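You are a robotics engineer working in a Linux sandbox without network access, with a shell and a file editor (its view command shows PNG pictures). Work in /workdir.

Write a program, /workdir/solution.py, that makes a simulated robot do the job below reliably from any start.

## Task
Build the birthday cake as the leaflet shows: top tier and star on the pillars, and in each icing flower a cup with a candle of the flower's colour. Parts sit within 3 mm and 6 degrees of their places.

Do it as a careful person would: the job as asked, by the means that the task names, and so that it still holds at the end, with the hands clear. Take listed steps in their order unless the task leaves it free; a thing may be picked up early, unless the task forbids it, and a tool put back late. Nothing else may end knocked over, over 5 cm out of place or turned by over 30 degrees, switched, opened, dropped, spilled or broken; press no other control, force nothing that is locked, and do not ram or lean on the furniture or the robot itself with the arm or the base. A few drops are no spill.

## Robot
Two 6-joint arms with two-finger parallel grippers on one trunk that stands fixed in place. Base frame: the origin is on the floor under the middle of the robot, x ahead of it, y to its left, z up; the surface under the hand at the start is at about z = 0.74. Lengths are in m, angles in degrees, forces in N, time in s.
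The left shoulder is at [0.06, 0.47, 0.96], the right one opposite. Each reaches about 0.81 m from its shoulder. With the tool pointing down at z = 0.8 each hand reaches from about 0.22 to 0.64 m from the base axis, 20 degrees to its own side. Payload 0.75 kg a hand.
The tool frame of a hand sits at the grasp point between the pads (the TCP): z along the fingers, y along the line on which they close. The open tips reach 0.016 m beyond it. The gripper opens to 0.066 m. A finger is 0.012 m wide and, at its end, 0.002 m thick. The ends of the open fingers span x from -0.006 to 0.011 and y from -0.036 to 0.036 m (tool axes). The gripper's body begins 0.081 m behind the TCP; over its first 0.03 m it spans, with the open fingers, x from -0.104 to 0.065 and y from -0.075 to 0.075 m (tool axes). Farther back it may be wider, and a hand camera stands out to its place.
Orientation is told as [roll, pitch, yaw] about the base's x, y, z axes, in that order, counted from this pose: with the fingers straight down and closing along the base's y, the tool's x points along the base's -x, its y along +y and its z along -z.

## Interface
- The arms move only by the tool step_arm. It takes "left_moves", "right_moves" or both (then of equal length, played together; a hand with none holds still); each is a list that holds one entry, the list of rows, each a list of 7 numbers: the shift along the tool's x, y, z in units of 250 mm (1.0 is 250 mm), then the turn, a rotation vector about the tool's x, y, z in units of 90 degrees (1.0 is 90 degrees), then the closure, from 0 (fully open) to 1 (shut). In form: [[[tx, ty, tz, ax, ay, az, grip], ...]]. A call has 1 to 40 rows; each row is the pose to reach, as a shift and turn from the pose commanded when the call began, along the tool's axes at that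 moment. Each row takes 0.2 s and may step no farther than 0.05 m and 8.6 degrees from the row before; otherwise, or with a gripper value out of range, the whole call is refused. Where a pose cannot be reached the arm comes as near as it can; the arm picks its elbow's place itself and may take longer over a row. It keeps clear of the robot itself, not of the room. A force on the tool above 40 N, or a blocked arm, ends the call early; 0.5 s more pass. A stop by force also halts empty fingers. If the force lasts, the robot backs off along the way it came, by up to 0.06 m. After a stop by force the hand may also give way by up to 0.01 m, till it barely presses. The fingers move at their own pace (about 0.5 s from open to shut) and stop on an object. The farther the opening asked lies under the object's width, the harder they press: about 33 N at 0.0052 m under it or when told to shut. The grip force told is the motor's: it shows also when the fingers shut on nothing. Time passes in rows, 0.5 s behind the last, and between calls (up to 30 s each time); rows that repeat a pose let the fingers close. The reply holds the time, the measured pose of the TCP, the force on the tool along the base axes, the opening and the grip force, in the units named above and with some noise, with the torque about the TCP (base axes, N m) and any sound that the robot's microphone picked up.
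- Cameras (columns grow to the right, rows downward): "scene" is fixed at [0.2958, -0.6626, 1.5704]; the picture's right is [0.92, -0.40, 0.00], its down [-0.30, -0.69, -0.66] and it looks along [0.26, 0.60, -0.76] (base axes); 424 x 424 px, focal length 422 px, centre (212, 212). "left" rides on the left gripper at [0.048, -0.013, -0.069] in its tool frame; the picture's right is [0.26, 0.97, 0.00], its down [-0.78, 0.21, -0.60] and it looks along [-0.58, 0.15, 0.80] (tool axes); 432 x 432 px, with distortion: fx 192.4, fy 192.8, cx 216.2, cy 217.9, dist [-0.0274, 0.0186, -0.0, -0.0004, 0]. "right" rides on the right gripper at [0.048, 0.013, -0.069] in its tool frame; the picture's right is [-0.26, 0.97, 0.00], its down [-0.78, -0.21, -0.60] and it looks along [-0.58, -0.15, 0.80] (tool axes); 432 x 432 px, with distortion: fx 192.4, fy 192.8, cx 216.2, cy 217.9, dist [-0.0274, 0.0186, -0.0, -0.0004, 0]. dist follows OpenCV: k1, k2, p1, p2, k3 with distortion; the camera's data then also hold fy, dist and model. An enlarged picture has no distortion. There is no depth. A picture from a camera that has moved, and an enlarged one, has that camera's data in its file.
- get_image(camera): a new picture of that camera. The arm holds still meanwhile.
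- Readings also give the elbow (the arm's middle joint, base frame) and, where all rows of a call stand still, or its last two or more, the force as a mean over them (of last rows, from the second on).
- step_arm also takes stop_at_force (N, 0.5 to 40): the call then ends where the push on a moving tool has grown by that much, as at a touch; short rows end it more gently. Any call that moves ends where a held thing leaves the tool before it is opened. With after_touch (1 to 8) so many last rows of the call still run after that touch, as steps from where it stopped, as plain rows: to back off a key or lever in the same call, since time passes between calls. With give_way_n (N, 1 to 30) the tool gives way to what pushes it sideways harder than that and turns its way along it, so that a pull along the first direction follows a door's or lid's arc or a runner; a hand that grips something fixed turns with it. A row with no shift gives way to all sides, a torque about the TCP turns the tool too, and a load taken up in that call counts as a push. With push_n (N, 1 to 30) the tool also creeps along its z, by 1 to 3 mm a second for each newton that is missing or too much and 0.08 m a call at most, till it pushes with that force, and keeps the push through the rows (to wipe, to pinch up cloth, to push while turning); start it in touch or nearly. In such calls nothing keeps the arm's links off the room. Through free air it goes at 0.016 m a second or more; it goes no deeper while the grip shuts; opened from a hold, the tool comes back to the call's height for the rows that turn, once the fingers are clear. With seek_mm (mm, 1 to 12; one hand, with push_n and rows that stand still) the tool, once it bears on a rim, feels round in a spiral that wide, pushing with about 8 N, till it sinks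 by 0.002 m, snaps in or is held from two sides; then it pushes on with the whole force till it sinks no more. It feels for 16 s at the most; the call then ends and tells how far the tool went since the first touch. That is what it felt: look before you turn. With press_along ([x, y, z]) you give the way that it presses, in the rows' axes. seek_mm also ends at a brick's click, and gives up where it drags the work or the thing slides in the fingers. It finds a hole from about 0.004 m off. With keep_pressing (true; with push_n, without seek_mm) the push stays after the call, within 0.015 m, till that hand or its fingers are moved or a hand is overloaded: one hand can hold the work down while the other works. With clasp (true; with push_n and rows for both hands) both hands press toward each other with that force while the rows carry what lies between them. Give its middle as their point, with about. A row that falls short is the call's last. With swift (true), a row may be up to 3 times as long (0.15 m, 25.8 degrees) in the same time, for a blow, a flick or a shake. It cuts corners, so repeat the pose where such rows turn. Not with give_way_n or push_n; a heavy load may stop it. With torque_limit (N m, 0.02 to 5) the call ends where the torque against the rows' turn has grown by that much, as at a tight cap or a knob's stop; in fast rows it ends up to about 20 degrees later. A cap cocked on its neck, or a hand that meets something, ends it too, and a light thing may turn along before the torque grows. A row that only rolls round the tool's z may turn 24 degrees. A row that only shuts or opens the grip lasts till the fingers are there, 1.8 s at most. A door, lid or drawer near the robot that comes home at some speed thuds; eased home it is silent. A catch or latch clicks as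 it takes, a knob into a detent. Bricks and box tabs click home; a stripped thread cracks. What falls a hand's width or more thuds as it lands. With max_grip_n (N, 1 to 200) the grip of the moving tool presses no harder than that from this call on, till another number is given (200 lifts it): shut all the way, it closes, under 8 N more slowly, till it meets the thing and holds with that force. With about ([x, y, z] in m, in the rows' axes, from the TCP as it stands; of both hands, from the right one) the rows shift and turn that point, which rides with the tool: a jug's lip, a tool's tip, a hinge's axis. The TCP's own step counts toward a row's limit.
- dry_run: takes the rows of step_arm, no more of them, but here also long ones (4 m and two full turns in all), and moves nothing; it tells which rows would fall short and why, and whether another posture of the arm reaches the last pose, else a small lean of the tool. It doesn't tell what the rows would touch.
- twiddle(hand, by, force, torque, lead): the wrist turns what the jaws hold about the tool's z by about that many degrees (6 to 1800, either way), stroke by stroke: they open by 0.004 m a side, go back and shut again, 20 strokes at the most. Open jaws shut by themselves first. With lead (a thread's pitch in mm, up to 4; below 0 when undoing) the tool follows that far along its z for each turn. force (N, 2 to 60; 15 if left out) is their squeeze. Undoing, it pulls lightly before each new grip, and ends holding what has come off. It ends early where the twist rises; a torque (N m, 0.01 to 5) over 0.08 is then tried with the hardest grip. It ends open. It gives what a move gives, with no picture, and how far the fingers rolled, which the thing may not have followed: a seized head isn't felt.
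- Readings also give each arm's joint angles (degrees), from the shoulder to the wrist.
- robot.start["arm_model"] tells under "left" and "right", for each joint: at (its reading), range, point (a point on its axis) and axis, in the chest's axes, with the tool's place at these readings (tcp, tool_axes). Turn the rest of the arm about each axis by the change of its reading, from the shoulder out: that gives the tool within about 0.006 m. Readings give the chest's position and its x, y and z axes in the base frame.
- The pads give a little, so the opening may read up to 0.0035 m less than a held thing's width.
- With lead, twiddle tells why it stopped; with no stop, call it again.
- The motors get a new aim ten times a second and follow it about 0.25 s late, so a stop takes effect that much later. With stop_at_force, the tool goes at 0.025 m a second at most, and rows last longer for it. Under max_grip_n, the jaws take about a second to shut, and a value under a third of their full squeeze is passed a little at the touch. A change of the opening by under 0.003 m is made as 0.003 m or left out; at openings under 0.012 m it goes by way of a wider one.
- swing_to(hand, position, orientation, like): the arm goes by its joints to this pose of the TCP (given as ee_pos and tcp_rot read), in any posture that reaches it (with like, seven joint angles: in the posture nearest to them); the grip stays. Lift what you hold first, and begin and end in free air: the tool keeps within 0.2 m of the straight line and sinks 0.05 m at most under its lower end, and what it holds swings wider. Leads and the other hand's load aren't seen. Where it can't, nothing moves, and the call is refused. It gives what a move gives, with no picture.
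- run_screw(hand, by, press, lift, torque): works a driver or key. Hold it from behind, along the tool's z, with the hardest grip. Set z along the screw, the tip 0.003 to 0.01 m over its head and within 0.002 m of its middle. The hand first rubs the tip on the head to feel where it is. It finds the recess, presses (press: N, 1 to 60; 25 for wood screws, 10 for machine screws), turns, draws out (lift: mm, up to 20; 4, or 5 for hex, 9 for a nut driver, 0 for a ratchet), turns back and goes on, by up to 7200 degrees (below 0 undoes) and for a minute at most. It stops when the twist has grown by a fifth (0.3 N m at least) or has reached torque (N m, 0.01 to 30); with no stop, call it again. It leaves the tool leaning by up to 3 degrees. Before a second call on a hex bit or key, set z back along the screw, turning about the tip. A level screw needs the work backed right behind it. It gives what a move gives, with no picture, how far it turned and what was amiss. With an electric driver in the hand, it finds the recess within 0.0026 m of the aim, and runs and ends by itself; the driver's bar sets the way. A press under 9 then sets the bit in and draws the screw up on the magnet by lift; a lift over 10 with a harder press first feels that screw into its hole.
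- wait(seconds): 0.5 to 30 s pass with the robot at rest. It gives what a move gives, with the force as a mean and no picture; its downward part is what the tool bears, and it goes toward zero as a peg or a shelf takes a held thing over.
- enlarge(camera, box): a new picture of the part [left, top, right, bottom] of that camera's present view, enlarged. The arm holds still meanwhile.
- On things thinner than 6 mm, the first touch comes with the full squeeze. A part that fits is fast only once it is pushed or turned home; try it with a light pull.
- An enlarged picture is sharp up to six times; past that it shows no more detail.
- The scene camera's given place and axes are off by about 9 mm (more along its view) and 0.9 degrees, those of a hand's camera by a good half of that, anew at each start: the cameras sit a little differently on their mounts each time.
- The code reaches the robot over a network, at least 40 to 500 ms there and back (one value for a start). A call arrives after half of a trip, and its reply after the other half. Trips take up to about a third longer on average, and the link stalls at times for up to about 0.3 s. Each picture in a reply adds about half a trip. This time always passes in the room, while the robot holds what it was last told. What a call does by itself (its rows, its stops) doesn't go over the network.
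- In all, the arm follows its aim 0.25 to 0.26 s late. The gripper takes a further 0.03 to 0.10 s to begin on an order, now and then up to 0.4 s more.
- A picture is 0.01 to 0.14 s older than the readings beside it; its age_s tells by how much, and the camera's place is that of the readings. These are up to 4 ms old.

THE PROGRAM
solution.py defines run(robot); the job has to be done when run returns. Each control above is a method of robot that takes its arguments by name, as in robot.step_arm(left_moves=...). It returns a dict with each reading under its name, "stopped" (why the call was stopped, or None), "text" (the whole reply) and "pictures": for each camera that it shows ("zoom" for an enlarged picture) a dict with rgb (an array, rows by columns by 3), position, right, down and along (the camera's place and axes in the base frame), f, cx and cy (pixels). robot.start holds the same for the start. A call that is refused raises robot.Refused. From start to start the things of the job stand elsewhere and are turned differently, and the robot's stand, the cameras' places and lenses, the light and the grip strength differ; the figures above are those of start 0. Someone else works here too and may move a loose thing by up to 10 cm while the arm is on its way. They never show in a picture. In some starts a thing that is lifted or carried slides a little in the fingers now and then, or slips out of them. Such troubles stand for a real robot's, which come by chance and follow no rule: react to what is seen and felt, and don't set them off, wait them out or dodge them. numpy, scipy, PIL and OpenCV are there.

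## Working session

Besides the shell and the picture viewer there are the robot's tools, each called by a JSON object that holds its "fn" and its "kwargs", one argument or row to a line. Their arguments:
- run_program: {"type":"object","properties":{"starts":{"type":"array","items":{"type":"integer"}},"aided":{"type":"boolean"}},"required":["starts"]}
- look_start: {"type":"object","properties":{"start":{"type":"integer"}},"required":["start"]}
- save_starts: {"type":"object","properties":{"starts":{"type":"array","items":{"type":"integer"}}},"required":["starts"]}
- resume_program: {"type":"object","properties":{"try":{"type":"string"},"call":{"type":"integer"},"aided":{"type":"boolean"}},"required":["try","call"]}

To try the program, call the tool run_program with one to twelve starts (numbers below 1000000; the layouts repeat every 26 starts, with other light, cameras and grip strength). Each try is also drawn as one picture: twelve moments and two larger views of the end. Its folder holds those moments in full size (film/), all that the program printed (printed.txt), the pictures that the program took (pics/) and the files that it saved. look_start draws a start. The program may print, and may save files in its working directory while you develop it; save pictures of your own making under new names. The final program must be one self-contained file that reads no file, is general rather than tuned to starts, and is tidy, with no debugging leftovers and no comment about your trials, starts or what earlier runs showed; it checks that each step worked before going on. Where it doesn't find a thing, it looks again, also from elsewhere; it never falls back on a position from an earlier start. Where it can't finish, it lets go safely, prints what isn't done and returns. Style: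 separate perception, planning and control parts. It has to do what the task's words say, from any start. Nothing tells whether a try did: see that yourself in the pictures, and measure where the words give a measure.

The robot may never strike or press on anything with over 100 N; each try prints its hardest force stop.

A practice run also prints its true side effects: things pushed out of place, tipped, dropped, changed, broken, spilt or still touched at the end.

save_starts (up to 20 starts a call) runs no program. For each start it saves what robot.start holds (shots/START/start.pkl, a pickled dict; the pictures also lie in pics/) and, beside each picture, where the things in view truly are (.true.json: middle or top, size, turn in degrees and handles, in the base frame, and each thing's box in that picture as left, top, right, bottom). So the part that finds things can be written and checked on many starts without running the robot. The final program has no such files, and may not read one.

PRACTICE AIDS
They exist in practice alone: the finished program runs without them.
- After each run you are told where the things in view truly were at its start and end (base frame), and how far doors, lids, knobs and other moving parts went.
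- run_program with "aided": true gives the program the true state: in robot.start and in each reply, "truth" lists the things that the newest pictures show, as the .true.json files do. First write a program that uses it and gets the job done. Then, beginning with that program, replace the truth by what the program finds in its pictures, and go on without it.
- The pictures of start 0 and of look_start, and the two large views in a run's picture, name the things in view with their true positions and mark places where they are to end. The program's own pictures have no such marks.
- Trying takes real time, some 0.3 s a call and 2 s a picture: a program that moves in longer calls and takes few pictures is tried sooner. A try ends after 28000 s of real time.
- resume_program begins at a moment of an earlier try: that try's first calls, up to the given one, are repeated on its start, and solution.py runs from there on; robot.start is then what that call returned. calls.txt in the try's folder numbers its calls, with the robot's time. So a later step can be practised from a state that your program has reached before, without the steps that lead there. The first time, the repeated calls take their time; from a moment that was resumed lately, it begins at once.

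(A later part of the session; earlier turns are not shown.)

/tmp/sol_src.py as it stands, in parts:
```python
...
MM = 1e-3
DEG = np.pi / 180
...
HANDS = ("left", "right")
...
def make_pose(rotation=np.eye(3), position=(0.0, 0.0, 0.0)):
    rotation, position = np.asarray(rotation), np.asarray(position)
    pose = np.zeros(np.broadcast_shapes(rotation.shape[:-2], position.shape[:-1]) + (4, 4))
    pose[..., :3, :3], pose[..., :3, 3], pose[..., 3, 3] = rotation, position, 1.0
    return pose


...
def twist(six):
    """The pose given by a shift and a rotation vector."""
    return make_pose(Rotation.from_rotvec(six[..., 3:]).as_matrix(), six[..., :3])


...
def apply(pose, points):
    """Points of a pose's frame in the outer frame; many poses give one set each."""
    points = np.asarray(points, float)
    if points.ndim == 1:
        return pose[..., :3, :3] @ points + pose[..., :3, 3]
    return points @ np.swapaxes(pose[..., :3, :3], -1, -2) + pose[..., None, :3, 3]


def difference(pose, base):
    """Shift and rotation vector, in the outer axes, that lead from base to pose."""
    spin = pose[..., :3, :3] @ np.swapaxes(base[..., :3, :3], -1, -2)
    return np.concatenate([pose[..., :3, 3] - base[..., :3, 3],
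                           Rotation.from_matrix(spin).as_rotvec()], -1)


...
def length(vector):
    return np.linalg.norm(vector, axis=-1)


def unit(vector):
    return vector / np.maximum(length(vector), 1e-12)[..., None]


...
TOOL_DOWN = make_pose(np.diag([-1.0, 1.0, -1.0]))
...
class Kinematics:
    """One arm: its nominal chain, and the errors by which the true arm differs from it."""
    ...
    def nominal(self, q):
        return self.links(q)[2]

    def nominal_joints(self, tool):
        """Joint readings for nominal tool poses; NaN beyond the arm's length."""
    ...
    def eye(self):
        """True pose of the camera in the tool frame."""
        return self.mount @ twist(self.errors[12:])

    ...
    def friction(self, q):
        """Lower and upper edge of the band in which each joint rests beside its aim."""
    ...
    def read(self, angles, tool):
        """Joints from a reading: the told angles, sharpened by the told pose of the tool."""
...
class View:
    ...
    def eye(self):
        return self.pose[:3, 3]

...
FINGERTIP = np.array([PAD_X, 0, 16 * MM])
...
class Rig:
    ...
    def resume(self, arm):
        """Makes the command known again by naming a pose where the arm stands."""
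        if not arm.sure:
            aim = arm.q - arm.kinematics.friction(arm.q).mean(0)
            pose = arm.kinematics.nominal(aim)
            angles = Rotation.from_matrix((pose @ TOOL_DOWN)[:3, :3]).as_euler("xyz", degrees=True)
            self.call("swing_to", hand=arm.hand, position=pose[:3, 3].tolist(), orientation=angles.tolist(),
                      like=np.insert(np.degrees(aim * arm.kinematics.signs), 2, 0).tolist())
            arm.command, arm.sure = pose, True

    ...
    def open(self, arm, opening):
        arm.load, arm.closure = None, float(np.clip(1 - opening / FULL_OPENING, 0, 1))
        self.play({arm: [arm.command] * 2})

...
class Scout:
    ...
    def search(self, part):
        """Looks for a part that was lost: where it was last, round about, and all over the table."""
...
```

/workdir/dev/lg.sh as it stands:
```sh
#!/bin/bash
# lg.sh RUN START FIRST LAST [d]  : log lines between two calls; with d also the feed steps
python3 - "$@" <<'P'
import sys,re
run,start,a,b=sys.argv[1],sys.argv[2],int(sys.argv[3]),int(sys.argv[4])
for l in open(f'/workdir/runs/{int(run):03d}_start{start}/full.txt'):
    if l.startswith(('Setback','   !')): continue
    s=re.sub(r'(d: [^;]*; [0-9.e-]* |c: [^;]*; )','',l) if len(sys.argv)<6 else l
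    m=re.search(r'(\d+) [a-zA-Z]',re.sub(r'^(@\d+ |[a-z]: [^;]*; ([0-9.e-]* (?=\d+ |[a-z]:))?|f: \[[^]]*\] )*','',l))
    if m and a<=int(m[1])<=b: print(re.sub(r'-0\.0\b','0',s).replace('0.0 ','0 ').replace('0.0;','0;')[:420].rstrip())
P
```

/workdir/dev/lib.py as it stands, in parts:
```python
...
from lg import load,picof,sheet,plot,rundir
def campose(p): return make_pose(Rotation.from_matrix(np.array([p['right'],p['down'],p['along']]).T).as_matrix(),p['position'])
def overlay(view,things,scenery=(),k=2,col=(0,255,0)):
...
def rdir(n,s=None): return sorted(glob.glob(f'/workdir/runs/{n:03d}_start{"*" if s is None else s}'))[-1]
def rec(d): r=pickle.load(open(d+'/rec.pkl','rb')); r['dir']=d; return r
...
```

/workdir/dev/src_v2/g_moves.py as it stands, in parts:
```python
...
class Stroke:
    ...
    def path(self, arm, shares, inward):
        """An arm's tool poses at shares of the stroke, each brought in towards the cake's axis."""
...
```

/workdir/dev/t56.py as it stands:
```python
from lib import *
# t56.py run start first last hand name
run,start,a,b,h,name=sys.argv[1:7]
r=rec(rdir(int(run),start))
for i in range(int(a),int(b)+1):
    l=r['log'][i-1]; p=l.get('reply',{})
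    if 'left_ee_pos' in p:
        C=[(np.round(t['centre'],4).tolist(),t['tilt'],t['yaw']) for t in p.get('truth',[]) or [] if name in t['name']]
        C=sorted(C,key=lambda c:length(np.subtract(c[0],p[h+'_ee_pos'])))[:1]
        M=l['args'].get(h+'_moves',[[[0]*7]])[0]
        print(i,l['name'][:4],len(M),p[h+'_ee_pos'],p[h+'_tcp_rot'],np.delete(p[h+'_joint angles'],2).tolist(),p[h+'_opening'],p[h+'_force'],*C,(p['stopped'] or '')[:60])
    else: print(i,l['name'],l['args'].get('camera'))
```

```bash
cd /workdir/dev; cat > t57.py <<'P'
from lib import *
import re
# pushes: height error along the way, cake's true motion
for d in sorted(glob.glob('/workdir/runs/03[0-9]_*')):
    if not os.path.exists(d+'/rec.pkl'): continue
    L=open(d+'/full.txt').read().split('\n')
    for i,l in enumerate(L):
        m=re.search(r'(\d+) PUSH (\w+) (\S+) (\S+)',l)
        if m:
            nxt=' '.join(L[i+1:i+3]); D=[tuple(map(float,x)) for x in re.findall(r'd: (\S+) (\S+) (\S+); (\S+)',nxt.split('cake')[0])]
            way=np.array([float(m[3]),float(m[4])]); u=unit(way); P=[x for x in D if True]
            k=next((j for j,x in enumerate(D) if length(np.array(x[:2]))>8),len(D)); P=D[k:]
            c=re.search(r'cake \S+ \S+ (\S+) (\S+) \S+ / \S+ \S+ (\S+);',nxt)
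            print(os.path.basename(d)[:3],d.split('start')[1],m[1],m[2][0],'way',way.round(),'z',' '.join(f'{x[2]:.0f}' for x in P),'| side',f'{max([abs(x[0]*u[1]-x[1]*u[0]) for x in P],default=0):.0f}','| cake',c and c.groups())
P
python3 t57.py
```

```text
030 41 603 r way [-46.  39.] z 0 1 3 2 2 2 2 2 1 1 1 1 | side 2 | cake ('2.1', '2.2', '0.8')
030 41 1140 r way [ 46. -39.] z -0 0 1 2 2 3 2 2 2 1 1 | side 3 | cake ('-0.2', '-1.8', '2.2')
030 42 613 r way [-20.  56.] z 0 0 -0 0 0 -0 -0 0 0 0 | side 2 | cake ('-0.5', '0.2', '-4.0')
030 42 641 r way [-7. 19.] z 0 -1 -0 0 -0 0 -0 -0 | side 2 | cake ('-0.1', '0.8', '-1.6')
030 42 1136 l way [ 40. -69.] z -3 -3 -2 -2 -1 -2 -1 -2 -1 -1 -1 -1 -1 -0 0 | side 1 | cake ('0.8', '-1.2', '-7.8')
030 43 556 r way [-23.  19.] z -1 5 6 7 2 2 -0 -1 -1 | side 2 | cake ('0.3', '-1.3', '2.4')
030 43 583 r way [-8.  6.] z -0 1 1 1 1 1 1 1 1 | side 1 | cake ('1.8', '0.6', '0.9')
030 43 682 r way [-9.  5.] z 0 1 4 2 3 3 2 1 1 1 -2 2 | side 3 | cake ('0.9', '-2.7', '-1.8')
030 43 711 r way [-9.  5.] z -2 -0 4 4 4 2 1 1 1 1 1 | side 1 | cake ('-3.1', '-4.5', '-8.7')
030 43 1267 l way [ 43. -25.] z 0 -1 -1 -1 -1 -0 0 0 0 0 | side 3 | cake ('20.1', '9.5', '19.9')
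030 44 663 r way [-35.  20.] z -1 -1 1 6 7 8 8 7 5 5 | side 3 | cake ('5.3', '-3.2', '-0.2')
030 44 689 l way [-17. -10.] z -2 3 4 3 2 1 -2 -2 -2 | side 1 | cake ('2.9', '2.3', '1.7')
030 44 714 r way [-8.  6.] z -1 0 1 2 2 3 3 3 2 0 | side 2 | cake ('0.7', '0.2', '0.1')
030 44 1309 r way [50.  0.] z  | side 0 | cake None
030 44 1312 r way [50.  0.] z  | side 0 | cake None
030 44 1314 r way [50.  0.] z  | side 0 | cake None
030 44 1316 r way [50.  0.] z  | side 0 | cake None
030 44 1318 r way [50.  0.] z  | side 0 | cake None
030 44 1320 r way [50.  0.] z  | side 0 | cake None
030 44 1322 r way [50.  0.] z  | side 0 | cake None
030 44 1324 r way [50.  0.] z  | side 0 | cake None
030 44 1326 r way [50.  0.] z  | side 0 | cake None
030 44 1328 r way [50.  0.] z  | side 0 | cake None
030 44 1330 r way [50.  0.] z  | side 0 | cake None
030 44 1332 r way [50.  0.] z  | side 0 | cake None
030 44 1334 r way [50.  0.] z  | side 0 | cake None
030 44 1336 r way [50.  0.] z  | side 0 | cake None
030 44 1338 r way [50.  0.] z  | side 0 | cake None
030 44 1340 r way [50.  0.] z  | side 0 | cake None
030 44 1342 r way [50.  0.] z  | side 0 | cake None
030 44 1344 r way [50.  0.] z  | side 0 | cake None
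030 44 1346 r way [50.  0.] z  | side 0 | cake None
030 44 1348 r way [50.  0.] z  | side 0 | cake None
030 44 1350 r way [50.  0.] z  | side 0 | cake None
030 44 1352 r way [50.  0.] z  | side 0 | cake None
030 44 1354 r way [50.  0.] z  | side 0 | cake None
030 44 1356 r way [50.  0.] z  | side 0 | cake None
030 44 1358 r way [50.  0.] z  | side 0 | cake None
030 44 1360 r way [50.  0.] z  | side 0 | cake None
030 44 1362 r way [50.  0.] z  | side 0 | cake None
030 44 1364 r way [50.  0.] z  | side 0 | cake None
030 44 1366 r way [50.  0.] z  | side 0 | cake None
030 44 1368 r way [50.  0.] z  | side 0 | cake None
030 44 1370 r way [50.  0.] z  | side 0 | cake None
033 46 578 r way [-46.  39.] z -0 -0 1 5 7 6 3 1 1 1 1 1 | side 3 | cake ('-3.6', '-5.4', '-2.8')
033 46 609 l way [-52. -30.] z -1 1 7 9 6 4 2 -1 | side 3 | cake None
033 46 627 l way [-52. -30.] z -2 -2 -2 -2 -2 -2 -2 -2 -2 -2 -2 -2 | side 2 | cake ('29.1', '-37.6', '27.0')
033 46 686 r way [-52.  30.] z 0 1 2 2 2 2 3 2 2 2 2 2 | side 3 | cake ('-0.6', '-0.8', '1.6')
033 46 1173 r way [90.  0.] z -1 -1 -1 -2 -1 -0 -0 -0 -0 0 0 0 -1 -0 | side 3 | cake ('0.1', '-5.9', '3.6')
033 46 1207 r way [28. 10.] z 0 -2 -2 -2 -2 -1 -1 -1 -1 | side 3 | cake ('1.0', '-1.8', '-0.7')
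033 48 605 l way [-39. -46.] z 4 4 5 7 8 8 8 8 8 8 | side 3 | cake ('7.9', '3.7', '2.3')
033 48 633 r way [-46.  39.] z -1 -1 1 1 2 2 2 2 1 1 1 1 1 | side 2 | cake ('-0.3', '-0.4', '1.0')
033 48 724 l way [-38. -32.] z -1 0 3 2 2 2 2 2 1 1 0 | side 2 | cake ('-0.5', '0.1', '2.5')
033 48 1194 r way [85. 31.] z -0 -1 -0 -1 -1 -2 -2 -2 -2 -1 -1 -1 -1 -1 -1 | side 3 | cake ('1.8', '-4.9', '-3.3')
033 48 1229 r way [28. 10.] z 0 -1 -1 -1 -0 -0 -1 -0 -0 -0 | side 4 | cake ('1.8', '-1.7', '-0.9')
033 50 648 r way [-38.  32.] z 3 4 6 7 8 8 8 7 8 8 8 8 7 6 5 | side 3 | cake ('4.7', '-11.4', '-6.4')
033 59 541 r way [-25.  43.] z 2 2 3 3 3 3 2 2 2 2 -0 | side 3 | cake ('1.5', '0.5', '0.5')
033 59 571 l way [-20. -56.] z 0 -0 -0 -1 -0 0 1 -0 -0 -1 -1 | side 5 | cake ('-5.5', '2.3', '0.7')
033 59 597 r way [-39.  46.] z -2 -1 0 2 3 3 2 2 2 1 1 | side 2 | cake ('0.2', '1.8', '-1.7')
033 59 625 l way [-32. -38.] z -1 1 1 2 2 1 1 -0 2 2 2 | side 2 | cake ('-3.7', '1.7', '4.0')
033 59 720 r way [-38.  32.] z -3 -2 -1 1 2 2 3 3 2 2 | side 3 | cake ('2.1', '3.2', '0.5')
033 59 750 l way [-9. -5.] z -2 -1 -0 1 2 2 2 2 1 | side 2 | cake ('-0.1', '-0.4', '-0.6')
033 59 1221 r way [ 89. -16.] z -1 -2 0 0 -1 -1 -1 -0 0 -0 -0 0 -0 -0 | side 3 | cake ('-1.1', '2.2', '-2.8')
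033 59 1254 r way [ 79. -14.] z -1 -2 -1 -0 0 0 -0 -1 -2 -2 -2 -2 | side 4 | cake ('4.9', '-0.5', '-1.5')
033 61 642 r way [-15.  26.] z 1 4 6 8 5 3 | side 3 | cake ('1.4', '-2.0', '2.0')
033 61 666 r way [-10.  17.] z 4 4 4 4 5 6 5 4 2 | side 3 | cake ('3.3', '-6.5', '1.0')
033 61 692 r way [-5.  9.] z 0 1 0 0 0 0 0 1 1 1 | side 2 | cake ('1.2', '-1.8', '0.4')
033 61 720 l way [-20. -56.] z -1 -0 -1 -0 0 0 0 -1 -1 -1 -1 -0 | side 3 | cake ('-5.3', '-0.9', '2.6')
033 61 834 r way [-39.  46.] z -2 -2 -1 -1 -1 1 1 1 1 2 1 1 1 1 1 1 | side 5 | cake ('-2.7', '-1.7', '0.7')
033 61 934 r way [-23.  19.] z -1 -0 5 9 8 6 | side 4 | cake ('0.0', '-4.6', '-0.7')
033 61 958 l way [-39. -46.] z 2 2 3 2 2 1 0 0 0 1 1 1 | side 2 | cake ('-3.2', '0.5', '1.2')
033 61 987 r way [-46.  39.] z -4 -2 -1 1 1 2 1 1 1 1 0 0 0 | side 4 | cake ('-0.3', '-0.3', '1.9')
033 61 1017 r way [-5.  9.] z -0 -0 -0 -0 -0 1 1 1 | side 1 | cake ('0.8', '0.7', '-0.6')
033 61 1472 r way [ 89. -16.] z -1 -1 1 1 1 1 0 0 0 0 -0 -0 0 0 | side 4 | cake ('1.3', '-8.9', '-1.2')
033 61 1505 r way [90.  0.] z -1 -2 -1 -0 -0 -1 -1 -1 -2 -1 -1 -1 -0 -0 -0 | side 4 | cake ('-0.6', '2.0', '3.5')
033 70 628 r way [-35.  20.] z -2 0 7 10 10 10 10 10 | side 6 | cake ('0.1', '-5.6', '-5.5')
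033 70 655 r way [-19.   7.] z -0 1 6 7 7 4 3 | side 2 | cake ('0.6', '-3.0', '-2.4')
033 70 678 r way [-9.  3.] z -2 -1 -1 -1 -1 3 4 4 | side 4 | cake ('0.1', '-1.5', '-1.1')
033 70 1172 r way [ 38. -14.] z 0 0 0 0 2 2 1 | side 2 | cake ('9.8', '-8.4', '-8.6')
033 79 588 l way [-46. -39.] z -2 -2 4 8 5 5 2 3 1 -1 -2 -1 -0 | side 2 | cake ('-1.6', '5.8', '1.9')
033 79 618 l way [-31. -26.] z 0 1 2 3 3 3 3 2 1 1 1 1 | side 2 | cake ('-1.2', '0.5', '1.3')
033 79 647 r way [-17.  10.] z 0 1 3 3 3 2 2 2 1 | side 1 | cake ('0.3', '1.6', '0.7')
033 79 1139 l way [78. 45.] z -1 -0 1 2 2 3 2 2 2 2 2 2 | side 2 | cake ('8.3', '-8.1', '-8.1')
033 83 687 l way [ 20. -35.] z -2 -3 -4 -3 -2 -2 -2 -2 -1 -0 | side 2 | cake ('2.4', '-0.3', '-4.5')
033 83 1226 r way [-20.  35.] z 0 1 0 0 1 0 0 0 | side 3 | cake ('-0.3', '-1.2', '-2.6')
```

```bash
cd /workdir/dev; ./lg.sh 33 46 605 690 d | cut -c1-500;  python3 t56.py 33 46 612 660 left iced | cut -c1-220
```

```text
d: 0.3 1.3 7.8; 0 d: -0.6 0.3 3.2; 0 d: 0.1 0.1 1.4; 0 d: 1.1 0.4 0.8; 0.56 d: 0.4 0.4 -0.3; 0 d: 49.0 -42.8 -0.3; 3.44 d: 45.9 -39.4 0; 7.59 d: 43.0 -37.5 0.8; 13.05 d: 37.7 -29.9 5.3; 11.50 d: 32.7 -23.9 6.9; 11.42 d: 25.1 -18.6 5.8; 9.51 d: 13.7 -9.0 3.0; 0.15 d: 6.3 -4.4 1.3; 0 d: 5.4 -3.5 0.8; 2.11 d: 2.6 -1.8 0.9; 1.08 d: 1.5 -1.4 0.9; 1.72 d: -0.2 0.1 0.6; 0.75 609 cake 0.50 [0.92/217] -3.6 -5.4 0.1 / 0.2 0 -2
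@609 609 PUSH left -52.0 -30 0;
d: -0.4 0.1 5.6; 0 d: -0.3 0 1.5; 0 d: -0.1 0.5 -0.1; 0 d: 53.3 29.6 -1.4; 0 d: 50.5 31.8 1.2; 8.28 d: 47.9 27.1 7.2; 12.24 d: 45.0 24.8 9.1; 17.50 d: 35.4 17.8 6.3; 12.22 d: 25.1 11.5 3.8; 6.49 d: 16.2 8.8 1.6; 4.63 d: 5.6 4.5 -1.3; 0    ! 627 step_arm stopped in row 1 (left hand): the force on the tool passed its limit at 40 N (the readings are from after the stop); the commanded pose is now the measured one ["left
627 SETBACK the arm was stopped: stopped in row 1 (left hand): the force on the tool passed its limit at 40 N (the readings are from after the stop); the commanded pose is now the measured one
@627 627 PUSH left -52.0 -30 0;
d: 58.1 32.3 -1.7; 8.12 d: 54.5 32.6 -1.7; 14.24 d: 49.0 29.1 -1.9; 15.81 d: 41.9 24.2 -1.9; 14.67 d: 35.5 20.4 -1.7; 14.97 d: 29.2 16.1 -1.8; 15.11 d: 20.5 9.2 -1.7; 10.76 d: 13.4 5.4 -1.7; 10.34 d: 7.5 2.6 -1.6; 9.06 d: 5.3 1.1 -1.7; 9.49 d: 1.7 0.1 -1.5; 7.34 d: 0 -0.3 -1.8; 6.66 650 cake 0.46 [0.93/172] 29.1 -37.6 -0.4 / 0 0 27.0;
@650 650 TRANSFER left cup 551.4 482.6 746.9; cup 497.4 1.1 822.4; 0.61 0
655 confirm [0.90/154] 0.1 -0.5 1.5 / 2.7 -1.6 0.5;
d: 0.7 -0.7 12.1; 0 d: 1.5 0.3 7.0; 0 d: 1.1 0.2 4.4; 0.21 d: 0.5 0.4 2.2; 0 d: -0.7 0.6 -0.5; 0 663 gripped cup -0.6 0.5 -0.8 / 0 0.2 -0.6; 0.0137
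671 measure [0.72/252] -0.2 -0.2 -2.4 / 0.1 0.4 -0.1; [0.93/161] -0.3 0.5 -0.2 / 0 0 0.3;
671 slid -1.2 0.3 -2.8 / -1.4 6.0 -0.3; doubt 0.08467
675 measure [0.75/259] 0 0 0 / 0 0 0; [0.88/143] 0.1 0.2 -0.3 / 0 0 0;
675 slid 0 0.1 -0.5 / 0.2 -0.2 0; doubt 0.08091
675 aligned -0.3 2.3 -5.7 / 0.5 0 0.2;
c: -0.3 2.4 3.3; c: 0.1 0 2.1; d: 0 -0.5 14.1; 0 d: 0.6 -0.8 12.4; 1.81 d: 0.3 -0.6 7.3; 0 d: 0 -0.6 3.8; 0 d: -0.1 -0.2 1.8; 0 d: -0.4 -0.1 0.1; 0 682 in -0.86 -0.3 -0.2 -0.9 / 0.4 0.1 0.2;
686 measure [0.91/278] 0.2 0.1 -0.8 / 0.2 -0.2 0.8; [0.95/132] 0.2 -0.2 -0.1 / 0 0 -0.1;
686 sits -0.1 0.4 -0.7; 0.26 0
@686 686 PUSH right -52.0 30 0;
612 swin 1 [0.3753, 0.414, 1.1409] [-0.5, -14.8, -9.9] [9.8, -15.5, 92.2, 0.5, 88.5, -0.2] 0.0 [1.0, -0.5, -1.2] ([0.48, 0.016, 0.781], 0, -151.0) 
613 step 13 [0.5887, 0.0914, 0.7966] [1.8, -52.5, -91.9] [22.7, 64.2, 49.2, 59.1, 58.2, -97.8] 0.0 [-22.8, 10.6, 6.0] ([0.48, 0.016, 0.781], 0, -151.0) 
614 step 1 [0.5892, 0.0898, 0.7882] [2.3, -52.8, -92.4] [22.7, 65.5, 48.4, 59.9, 57.8, -98.9] 0.0 [-24.3, 10.9, 7.4] ([0.48, 0.016, 0.781], 0, -151.0) 
615 step 1 [0.5894, 0.0902, 0.7817] [2.9, -52.8, -92.5] [22.8, 66.0, 48.8, 60.4, 56.9, -99.8] 0.0 [-15.4, 5.6, 5.9] ([0.48, 0.016, 0.781], 0, -151.0) 
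616 step 1 [0.5886, 0.0899, 0.7733] [2.0, -52.6, -91.8] [22.8, 67.1, 48.0, 60.3, 57.0, -99.7] 0.0 [-26.2, 12.0, 8.7] ([0.48, 0.016, 0.781], 0, -151.0) 
617 step 1 [0.5887, 0.0898, 0.7692] [1.7, -52.6, -91.5] [22.8, 67.8, 47.4, 60.3, 57.0, -99.6] 0.0 [-27.1, 11.4, 5.8] ([0.48, 0.016, 0.781], 0, -151.0) 
618 step 1 [0.5889, 0.0902, 0.7676] [1.8, -52.6, -91.6] [22.7, 68.0, 47.3, 60.3, 57.0, -99.7] 0.0 [-26.9, 10.4, 7.4] ([0.48, 0.016, 0.781], 0, -151.0) 
619 step 5 [0.5821, 0.0841, 0.7663] [-0.8, -52.1, -89.4] [23.6, 67.8, 47.7, 59.8, 57.0, -97.7] 0.0 [24.9, -12.1, -12.6] ([0.48, 0.016, 0.781], 0, -151.0) 
620 step 2 [0.5793, 0.0862, 0.7689] [-0.7, -51.8, -89.0] [23.6, 66.1, 50.6, 60.3, 55.9, -98.6] 0.0 [30.5, -10.4, -11.2] ([0.48, 0.016, 0.781], 0, -151.0) 
621 step 2 [0.5766, 0.0817, 0.7747] [0.2, -52.1, -89.3] [24.2, 64.7, 52.5, 61.1, 54.7, -99.2] 0.0 [28.6, -7.4, -7.9] ([0.478, 0.015, 0.781], 1, -151.0) 
622 step 2 [0.5737, 0.0795, 0.7765] [1.0, -52.2, -89.5] [24.6, 63.5, 54.6, 62.0, 53.3, -100.3] 0.0 [30.3, -6.2, -7.1] ([0.477, 0.014, 0.78], 1, -151.0) 
623 step 2 [0.5646, 0.0724, 0.7736] [0.7, -52.2, -89.5] [25.6, 62.9, 56.7, 63.1, 52.1, -101.4] 0.0 [27.0, -6.7, -6.4] ([0.468, 0.008, 0.779], 2, -152.0) 
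624 step 2 [0.5546, 0.066, 0.7709] [0.7, -52.2, -89.6] [26.6, 61.9, 59.2, 64.4, 50.8, -102.7] 0.0 [23.6, -5.5, -6.2] ([0.458, 0.001, 0.778], 3, -152.0) 
625 step 2 [0.5459, 0.0632, 0.7686] [0.7, -52.2, -89.3] [27.3, 60.8, 62.3, 66.1, 49.2, -104.5] 0.0 [24.7, -6.8, -7.8] ([0.452, -0.003, 0.779], 2, -153.0) 
626 step 2 [0.5357, 0.0588, 0.7656] [0.5, -52.0, -89.4] [28.3, 59.9, 64.7, 67.2, 48.1, -105.8] 0.0 [21.6, -6.8, -2.7] ([0.443, -0.009, 0.78], 1, -154.0) 
627 step 1 [0.5301, 0.056, 0.7653] [1.3, -51.5, -91.6] [28.7, 59.7, 65.0, 66.6, 48.4, -106.5] 0.0 [-5.2, 7.9, 10.8] ([0.44, -0.025, 0.781], 0, -142.0) stopped in row 1 (left hand): the force on the tool passed i
628 step 2 [0.5342, 0.0613, 0.7652] [1.2, -51.5, -91.0] [28.1, 59.7, 65.0, 66.4, 48.5, -106.4] 0.0 [-2.2, 4.9, 3.1] ([0.453, -0.033, 0.781], 0, -133.0) 
629 swin 1 [0.5343, 0.0613, 0.7652] [1.4, -51.4, -91.2] [28.1, 59.7, 64.9, 66.3, 48.5, -106.4] 0.0 [-2.0, 0.4, 0.4] ([0.453, -0.033, 0.781], 0, -133.0) 
630 step 2 [0.5811, 0.0977, 0.7749] [2.6, -50.3, -94.3] [22.7, 65.0, 50.8, 57.7, 57.6, -100.5] 0.0 [-31.5, 13.2, -1.5] ([0.504, 0.0, 0.785], 2, -130.0) 
631 step 3 [0.5859, 0.0929, 0.7657] [1.2, -52.2, -91.5] [22.6, 67.6, 48.3, 60.1, 57.2, -100.0] 0.0 [-29.3, 14.4, 10.6] ([0.509, -0.004, 0.781], 0, -131.0) 
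632 step 1 [0.5882, 0.0874, 0.7657] [1.9, -52.9, -91.6] [23.0, 68.3, 47.3, 61.0, 56.5, -100.1] 0.0 [-30.8, 15.8, 14.8] ([0.508, -0.007, 0.782], 0, -133.0) 
633 step 5 [0.5865, 0.0871, 0.7659] [3.0, -52.5, -92.2] [23.3, 67.3, 49.2, 61.1, 55.2, -101.0] 0.0 [32.8, -10.5, -13.8] ([0.507, -0.008, 0.781], 0, -133.0) 
634 step 2 [0.583, 0.0873, 0.7657] [3.2, -52.3, -92.1] [23.5, 66.1, 51.5, 61.7, 54.3, -102.1] 0.0 [32.6, -8.7, -12.9] ([0.505, -0.009, 0.781], 0, -131.0) 
635 step 2 [0.5777, 0.0837, 0.7655] [3.2, -52.1, -92.2] [24.1, 65.3, 53.2, 62.1, 53.4, -102.6] 0.0 [29.5, -5.8, -11.2] ([0.501, -0.014, 0.781], 0, -130.0) 
636 step 2 [0.5707, 0.0788, 0.7654] [3.2, -52.0, -92.2] [24.8, 64.3, 55.2, 62.8, 52.3, -103.3] 0.0 [30.8, -7.1, -12.3] ([0.496, -0.021, 0.781], 0, -129.0) 
637 step 2 [0.5645, 0.0749, 0.7655] [3.2, -51.9, -92.0] [25.5, 63.3, 57.4, 63.7, 51.1, -104.1] 0.0 [30.6, -7.0, -13.5] ([0.491, -0.025, 0.781], 0, -128.0) 
638 step 2 [0.5584, 0.0706, 0.7653] [3.2, -51.8, -92.1] [26.2, 62.5, 59.0, 64.4, 50.2, -104.8] 0.0 [28.6, -6.8, -11.8] ([0.485, -0.03, 0.781], 0, -128.0) 
639 step 2 [0.55, 0.0637, 0.7653] [3.0, -52.0, -92.2] [27.2, 61.8, 60.7, 65.4, 49.4, -105.6] 0.0 [26.6, -7.6, -13.6] ([0.477, -0.038, 0.781], 0, -127.0) 
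640 step 2 [0.543, 0.0599, 0.7652] [3.1, -51.9, -92.1] [27.9, 60.8, 62.7, 66.4, 48.2, -106.4] 0.0 [27.9, -9.5, -16.6] ([0.471, -0.042, 0.781], 0, -127.0) 
641 step 1 [0.5374, 0.0569, 0.7652] [3.0, -51.8, -92.1] [28.4, 60.1, 64.2, 67.1, 47.6, -107.1] 0.0 [27.1, -9.2, -15.4] ([0.466, -0.045, 0.781], 0, -126.0) 
642 step 1 [0.5352, 0.0555, 0.7651] [2.9, -51.9, -91.9] [28.7, 59.9, 64.8, 67.5, 47.2, -107.3] 0.0 [26.3, -8.0, -14.7] ([0.464, -0.047, 0.781], 0, -126.0) 
643 step 1 [0.5317, 0.0544, 0.7653] [2.8, -51.8, -91.9] [29.0, 59.5, 65.7, 67.9, 46.9, -107.7] 0.0 [27.0, -9.3, -16.5] ([0.462, -0.049, 0.781], 0, -125.0) 
644 step 1 [0.53, 0.054, 0.7649] [2.7, -51.8, -91.7] [29.1, 59.2, 66.2, 68.2, 46.7, -108.0] 0.0 [26.7, -9.2, -16.1] ([0.46, -0.049, 0.781], 0, -125.0) 
645 step 4 [0.5414, 0.0547, 0.7652] [2.1, -52.2, -90.9] [28.4, 61.1, 62.4, 66.9, 48.1, -105.7] 0.0 [-22.0, 10.8, 8.6] ([0.459, -0.05, 0.781], 0, -124.0) 
646 step 6 [0.5439, 0.0553, 0.8027] [1.7, -52.7, -89.7] [28.2, 56.5, 64.0, 65.2, 49.0, -101.9] 0.0 [20.7, -11.6, -10.0] ([0.459, -0.05, 0.781], 0, -124.0) 
647 step 2 [0.543, 0.0563, 0.8017] [1.5, -52.5, -89.7] [28.2, 56.4, 64.3, 65.0, 49.0, -101.8] 0.066 [12.2, -8.5, -9.4] ([0.459, -0.05, 0.781], 0, -124.0) 
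648 step 5 [0.5468, 0.1014, 0.996] [2.8, -53.5, -91.3] [23.4, 36.9, 62.6, 53.8, 63.9, -84.4] 0.066 [-2.5, -0.6, -7.6] ([0.459, -0.05, 0.781], 0, -124.0) 
649 step 18 [0.3721, 0.0327, 0.9815] [1.3, 18.1, 138.4] [55.6, 24.4, 72.8, -3.4, 64.9, -165.3] 0.066 [12.5, -19.2, 2.6] ([0.459, -0.05, 0.781], 0, -124.0) 
650 enlarge left
651 step 2 [0.3721, 0.0331, 0.982] [0.9, 18.2, 137.6] [55.7, 24.3, 72.9, -3.6, 64.9, -165.9] 0.024 [9.0, -11.1, -1.9] ([0.459, -0.05, 0.781], 0, -124.0) 
652 swin 1 [0.372, 0.0336, 0.9822] [0.8, 18.2, 137.6] [55.7, 24.2, 72.9, -3.7, 64.9, -165.9] 0.024 [1.2, -1.5, 0.6] ([0.459, -0.05, 0.781], 0, -124.0) 
653 step 13 [0.5323, 0.4758, 0.8086] [-2.0, 31.0, -122.1] [11.4, 32.3, 100.1, -43.0, 46.5, -80.2] 0.024 [4.4, -1.1, 5.2] ([0.459, -0.05, 0.781], 0, -124.0) 
654 step 1 [0.5315, 0.477, 0.7885] [-2.2, 31.0, -121.9] [11.2, 34.9, 100.3, -44.8, 44.8, -77.5] 0.024 [2.0, 0.1, 5.8] ([0.459, -0.05, 0.781], 0, -124.0) 
655 enlarge left
656 step 1 [0.5326, 0.4745, 0.781] [-2.5, 34.7, -121.9] [13.0, 36.7, 100.5, -50.7, 45.6, -70.7] 0.024 [4.0, 0.9, 3.2] ([0.459, -0.05, 0.781], 0, -124.0) 
657 step 1 [0.5327, 0.4759, 0.7748] [-2.5, 34.9, -121.9] [12.9, 37.5, 100.5, -51.6, 45.1, -69.6] 0.024 [-0.3, -0.3, 5.1] ([0.459, -0.05, 0.781], 0, -124.0) 
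658 step 2 [0.5322, 0.4746, 0.7645] [-3.3, 34.7, -122.2] [13.0, 39.2, 99.8, -51.7, 45.1, -69.1] 0.024 [-12.6, 2.5, 5.9] ([0.459, -0.05, 0.781], 0, -124.0) 
659 step 2 [0.5329, 0.4757, 0.7594] [-3.2, 34.7, -122.3] [12.9, 39.9, 99.7, -52.5, 44.5, -68.4] 0.024 [-10.5, 1.2, 6.4] ([0.459, -0.05, 0.781], 0, -124.0) 
660 step 2 [0.5326, 0.4759, 0.7569] [-2.3, 35.0, -121.7] [12.9, 40.0, 100.4, -53.7, 43.6, -66.7] 0.024 [5.2, -2.1, 4.8] ([0.459, -0.05, 0.781], 0, -124.0) 
```

```bash
cd /workdir/dev; cat t44.py; cat t35.py; cat t36.py
```

```text
# closed-loop emulation of the joints, for the fine controller
from lib import *
import re
S.LOG=lambda *a,**k:None
def cases():
    if os.path.exists('fine.pkl'): return pickle.load(open('fine.pkl','rb'))
    out=[]
    from t35 import state
    for d in sorted(glob.glob('/workdir/runs/030_*')):
        r=rec(d); txt=open(d+'/full.txt').read()
        for m in re.finditer(r'(\d+) aligned',txt):
            c=int(m[1]); rep=[l['reply'] for l in r['log'][:c] if 'left_ee_pos' in l.get('reply',{})][-1]
            hand='left' if 'left_moves' in r['log'][c-3]['args'] else 'right'
            a=Arm(hand,{**rep,'pictures':{hand:None}}); out.append((hand,a.q))
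    pickle.dump(out,open('fine.pkl','wb')); return out
class Fake:
    Refused=KeyError
    def __init__(s,hand,q,rng):
        s.hand,s.rng,s.K=hand,rng,Kinematics(hand); s.q=q.copy(); s.bias=rng.normal(size=6)*[.03,.15,.1,.06,.08,.06]*DEG; s.wide=1+rng.normal(size=6)*.1
        s.aim=q-s.K.friction(q).mean(0); s.cmd=s.K.nominal(s.aim); s.n=0; s.start={**s.read(),'pictures':{h:None for h in HANDS}}; s.trace=[]
    def read(s):
        o={'stopped':None}
        for h in HANDS:
            K=s.K if h==s.hand else Kinematics(h); T=K.nominal(s.q)
            o.update({h+'_ee_pos':np.round(T[:3,3]+s.rng.normal(size=3)*5e-5,4),h+'_tcp_rot':np.round(Rotation.from_matrix((T@TOOL_DOWN)[:3,:3]).as_euler('xyz',degrees=True),1),h+'_opening':.01,h+'_joint angles':np.round(np.insert(s.q*K.signs/DEG,2,0),1)})
        return o
    def step_arm(s,**k):
        s.n+=1; P=s.cmd@twist(np.array(k[s.hand+'_moves'][0])[:,:6]*np.repeat([.25,np.pi/2],3)); s.cmd=P[-1]
        for p in P:
            e=np.r_[s.rng.normal(size=3)*.33*MM,s.rng.normal(size=3)*.1*DEG]; a=s.K.nominal_joints(nudged(p,e))
            if np.isfinite(a).all(): s.aim=a
            lo,hi=s.K.friction(s.q); mid,half=(lo+hi)/2+s.bias,(hi-lo)/2*s.wide
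            s.q=s.aim+np.clip(s.q-s.aim,mid-half,mid+half)
        s.q=s.q-(s.q-s.aim-mid)*np.array([.08,.02,.06,.06,.06,.06]); s.trace.append(s.K.nominal(s.q))
        return s.read()
def trial(fn,n=1,seed=0):
    rng=np.random.default_rng(seed); res=[]
    for hand,q in cases()*n:
        K=Kinematics(hand); T=K.nominal(q); q0=K.nominal_joints(shift([0,0,.012])@T)
        if not np.isfinite(q0).all(): continue
        f=Fake(hand,q0,rng); rig=Rig(f); a=rig.arms[hand=='right']; a.command,a.sure=f.cmd.copy(),True
        tip=T[:3,3]-.025*Z; point=apply(inverse(T),tip); mouth=tip-.009*Z
        for g in (.004,0): rig.line(a,shift(g*Z)@T)
        mouth=mouth+np.r_[rng.normal(size=2)*.4*MM,0]; n0=f.n
        try:
            ok=fn(rig,a,point,mouth); n1=f.n
            if ok: rig.feed(a,point,mouth-.013*Z,.004)
        except (ValueError,Trouble): ok=False; n1=f.n; print('nan',(q/DEG)[2].round(),end=' ')
        tr=np.array([apply(t,point)-mouth for t in f.trace[n0-1:]]); low=np.flatnonzero(tr[:,2]<0)
        if len(low) and low[0]>0: i=low[0]; w=tr[i-1,2]/(tr[i-1,2]-tr[i,2]); miss=length((tr[i-1]*(1-w)+tr[i]*w)[:2])
        else: miss=np.nan
        res.append((ok,n1-n0,miss/MM,tr[:n1-n0+1,2].min()/MM))
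    R=np.array(res,float); ok=R[:,0]>0
    print(f'ok {ok.mean():.3f} steps {R[:,1].mean():.1f} miss at mouth p50/90/99',np.nanpercentile(R[:,2],[50,90,99]).round(2),'lowest p1/5',np.percentile(R[:,3],[1,5]).round(1),len(R))
def old(rig,a,point,mouth):
    rig.feed(a,point,mouth+4*MM*Z,.003); return rig.centre(a,point,mouth,.5*MM)<=1.2*MM
if __name__=='__main__': trial(old,2)
from lib import *
def state(run,start,call):
    d=rdir(run,start); r=rec(d); n0,_,blob=[m for m in r['marks'] if m[1]=='move' and m[0]<=call][-1]; job=loads(blob)
    rep=[l['reply'] for l in r['log'][:call] if 'left_ee_pos' in l.get('reply',{})][-1]
    for a in job.rig.arms: a.update(rep)
    return job,r,rep
if __name__=='__main__':
  for s,c in ((41,828),(41,913),(41,932),(41,950),(42,943),(42,963),(43,1072),(44,1100),(44,1119),(54,367)):
    job,r,rep=state(30,s,c); a=job.rig.arms[0]; T=a.tool; W=job.world
    part=min(W.loose,key=lambda p:length(p.centre-T[:3,3])); loc=inverse(T)@part.pose
    pts=np.vstack([apply(t.pose,t.shape.corners) for t in hand_things(T,a.opening)]); near=sorted((clearance([t],pts,.1).min(),t.name) for t in W.around([part]))[:2]
    print(s,c,'tilt',round(np.degrees(np.arccos(-T[2,2]))),'xup',round(T[2,0],2),'top in tool',apply(loc,.06*Z)*1000,'open',a.opening,[(round(x*1000),n) for x,n in near],rep['left_force'])
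# audit: room along the rows of given calls
from t35 import *
def audit(run,start,calls,lim=.004):
    r=rec(rdir(run,start))
    for n in calls:
        job,_,_=state(run,start,n-1); W=job.world; l=r['log'][n-1]; rep=l.get('reply',{})
        if l['name']!='step_arm': print(n,l['name']); continue
        for a in job.rig.arms:
            mv=l['args'].get(a.hand+'_moves')
            if not mv: continue
            b=job.rig.other(a); a.guess_command(); P=a.command@twist(np.array(mv[0])[:,:6]*np.repeat([.25,np.pi/2],3))
            q=a.kinematics.nominal_joints(P); q=q+a.kinematics.friction(q).mean(0)
            near=[(t.name,int(1000*s.min()),int(s.argmin())) for t in W.around()+arm_things(b,b.q,b.opening) if (s:=room(a,q,[t],max(a.opening,.001),.1)).min()<lim]
            print(n,a.hand,len(P),'from',a.tool[:3,3],'to',a.kinematics.tool(q[-1])[:3,3],'got',rep.get(a.hand+'_ee_pos'),'F',rep.get(a.hand+'_force'),'other',b.tool[:3,3],near,(rep.get('stopped') or '')[:120])
if __name__=='__main__':
    audit(int(sys.argv[1]),sys.argv[2],range(int(sys.argv[3]),int(sys.argv[4])+1))
```

```bash
cd /workdir/dev; cat > t58.py <<'P'
from lib import *
def trace(r):
    """yields n, hand, q, aim, reply for calls with a known command"""
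    K={h:Kinematics(h) for h in HANDS}; cmd={h:None for h in HANDS}
    for n,l in enumerate(r['log'],1):
        p=l.get('reply')
        if not p or 'left_ee_pos' not in p: continue
        moved=[]
        if l['name']=='swing_to':
            a=l['args']; cmd[a['hand']]=make_pose(Rotation.from_euler('xyz',a['orientation'],degrees=True).as_matrix(),a['position'])@TOOL_DOWN; moved=[a['hand']]
        for h in HANDS:
            if h+'_moves' in l['args'] and cmd[h] is not None:
                cmd[h]=cmd[h]@twist(np.array(l['args'][h+'_moves'][0][-1][:6])*np.repeat([.25,np.pi/2],3)); moved.append(h)
        for h in moved:
            if p['stopped']: cmd[h]=None; continue
            T=make_pose(Rotation.from_euler('xyz',p[h+'_tcp_rot'],degrees=True).as_matrix(),p[h+'_ee_pos'])@TOOL_DOWN
            yield n,h,K[h],K[h].read(p[h+'_joint angles'],T),K[h].nominal_joints(cmd[h]),p
if __name__=='__main__':
    A=[];B=[];Q=[]
    for s in ('46','49','50'):
        for n,h,K,q,aim,p in trace(rec(rdir(33,s))):
            if not np.isfinite(aim).all() or np.abs(q-aim).max()>.15: continue
            ar=K.nominal(q+np.vstack([np.zeros(6),np.eye(6)*1e-5])); J=(difference(ar[1:],ar[0])/1e-5)
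            A.append(q-aim); B.append(J@np.r_[p[h+'_force'],p[h+'_moment']]); Q.append(q)
    A,B=np.array(A),np.array(B)
    for j in range(6):
        c=np.polyfit(A[:,j]/DEG,B[:,j],1); print(j+1,'Nm/deg',c.round(2),'resid',np.std(B[:,j]-np.polyval(c,A[:,j]/DEG)).round(2),'range',np.percentile(B[:,j],[2,98]).round(2))
P
python3 t58.py
```

```text
1 Nm/deg [2.29 0.06] resid 1.91 range [-4.49  4.35]
2 Nm/deg [ 0.79 -0.94] resid 2.15 range [-4.21  4.56]
3 Nm/deg [ 4.71 -1.16] resid 2.57 range [-6.3   6.86]
4 Nm/deg [0.12 0.  ] resid 0.6 range [-1.17  1.22]
5 Nm/deg [-0.93  0.52] resid 3.05 range [-5.5  5.7]
6 Nm/deg [0.04 0.  ] resid 0.05 range [-0.1  0.1]
```

```bash
cd /workdir/dev; cat > t59.py <<'P'
from t58 import *
import re
R=[]
for d in sorted(glob.glob('/workdir/runs/03[03]_*')):
    if not os.path.exists(d+'/rec.pkl'): continue
    txt=open(d+'/full.txt').read(); P=[(int(m[1]),m[2],np.array([float(m[3]),float(m[4]),0])) for m in re.finditer(r'(\d+) PUSH (\w+) (\S+) (\S+)',txt)]
    if not P: continue
    T=list(trace(rec(d)))
    for n0,h,way in P:
        if length(way)<35: continue
        u=unit(way); S_=[t for t in T if n0<t[0]<n0+36 and t[1]==h]; out=[]
        for a,b in zip(S_,S_[1:]):
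            K=a[2]; pa,pb=apply(K.nominal(a[3]),FINGERTIP),apply(K.nominal(b[3]),FINGERTIP)
            if pb[2]<.765 and (pb-pa)@u>3*MM and b[0]==a[0]+1:
                q,aim=b[3],b[4]; mv=q-a[3]; lo,hi=K.friction(q); ar=apply(K.nominal(q+np.vstack([np.zeros(6),np.eye(6)*1e-5])),FINGERTIP); J=(ar[1:]-ar[0])/1e-5
                out.append((np.where(np.abs(mv)>.15*DEG,(q-aim-np.where(mv>0,lo,hi))/DEG,np.nan),-J@u,np.sign(mv)))
        R+=out[2:]
E,L,Sg=(np.array(x) for x in zip(*R))
for j in range(6):
    ok=np.isfinite(E[:,j]); A=np.c_[L[ok,j],Sg[ok,j],np.ones(ok.sum())]; c=np.linalg.lstsq(A[:,[0,2]],E[ok,j],rcond=None)[0]; c2=np.linalg.lstsq(A,E[ok,j],rcond=None)[0]
    print(j+1,ok.sum(),'deg per m lever, offset',c.round(2),'resid',np.std(E[ok,j]-A[:,[0,2]]@c).round(2),'raw',np.std(E[ok,j]).round(2),'lever',np.percentile(L[ok,j],[5,95]).round(2),'with sign',c2.round(2))
P
python3 t59.py
```

```text
1 218 deg per m lever, offset [ 1.97 -0.  ] resid 0.17 raw 1.09 lever [-0.65  0.65] with sign [ 1.73 -0.14 -0.  ]
2 195 deg per m lever, offset [ 1.71 -0.26] resid 0.4 raw 0.44 lever [-0.11  0.2 ] with sign [-0.76  0.29 -0.19]
3 212 deg per m lever, offset [0.66 0.02] resid 0.25 raw 0.27 lever [-0.16  0.35] with sign [ 1.32  0.13 -0.01]
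4 151 deg per m lever, offset [3.87 0.13] resid 0.32 raw 0.53 lever [-0.14  0.15] with sign [ 3.86 -0.02  0.14]
5 183 deg per m lever, offset [ 2.28 -0.  ] resid 0.2 raw 0.3 lever [-0.2   0.13] with sign [ 2.31 -0.01 -0.01]
6 183 deg per m lever, offset [30.44  0.  ] resid 0.42 raw 0.43 lever [-0.  0.] with sign [39.02  0.17  0.03]
```

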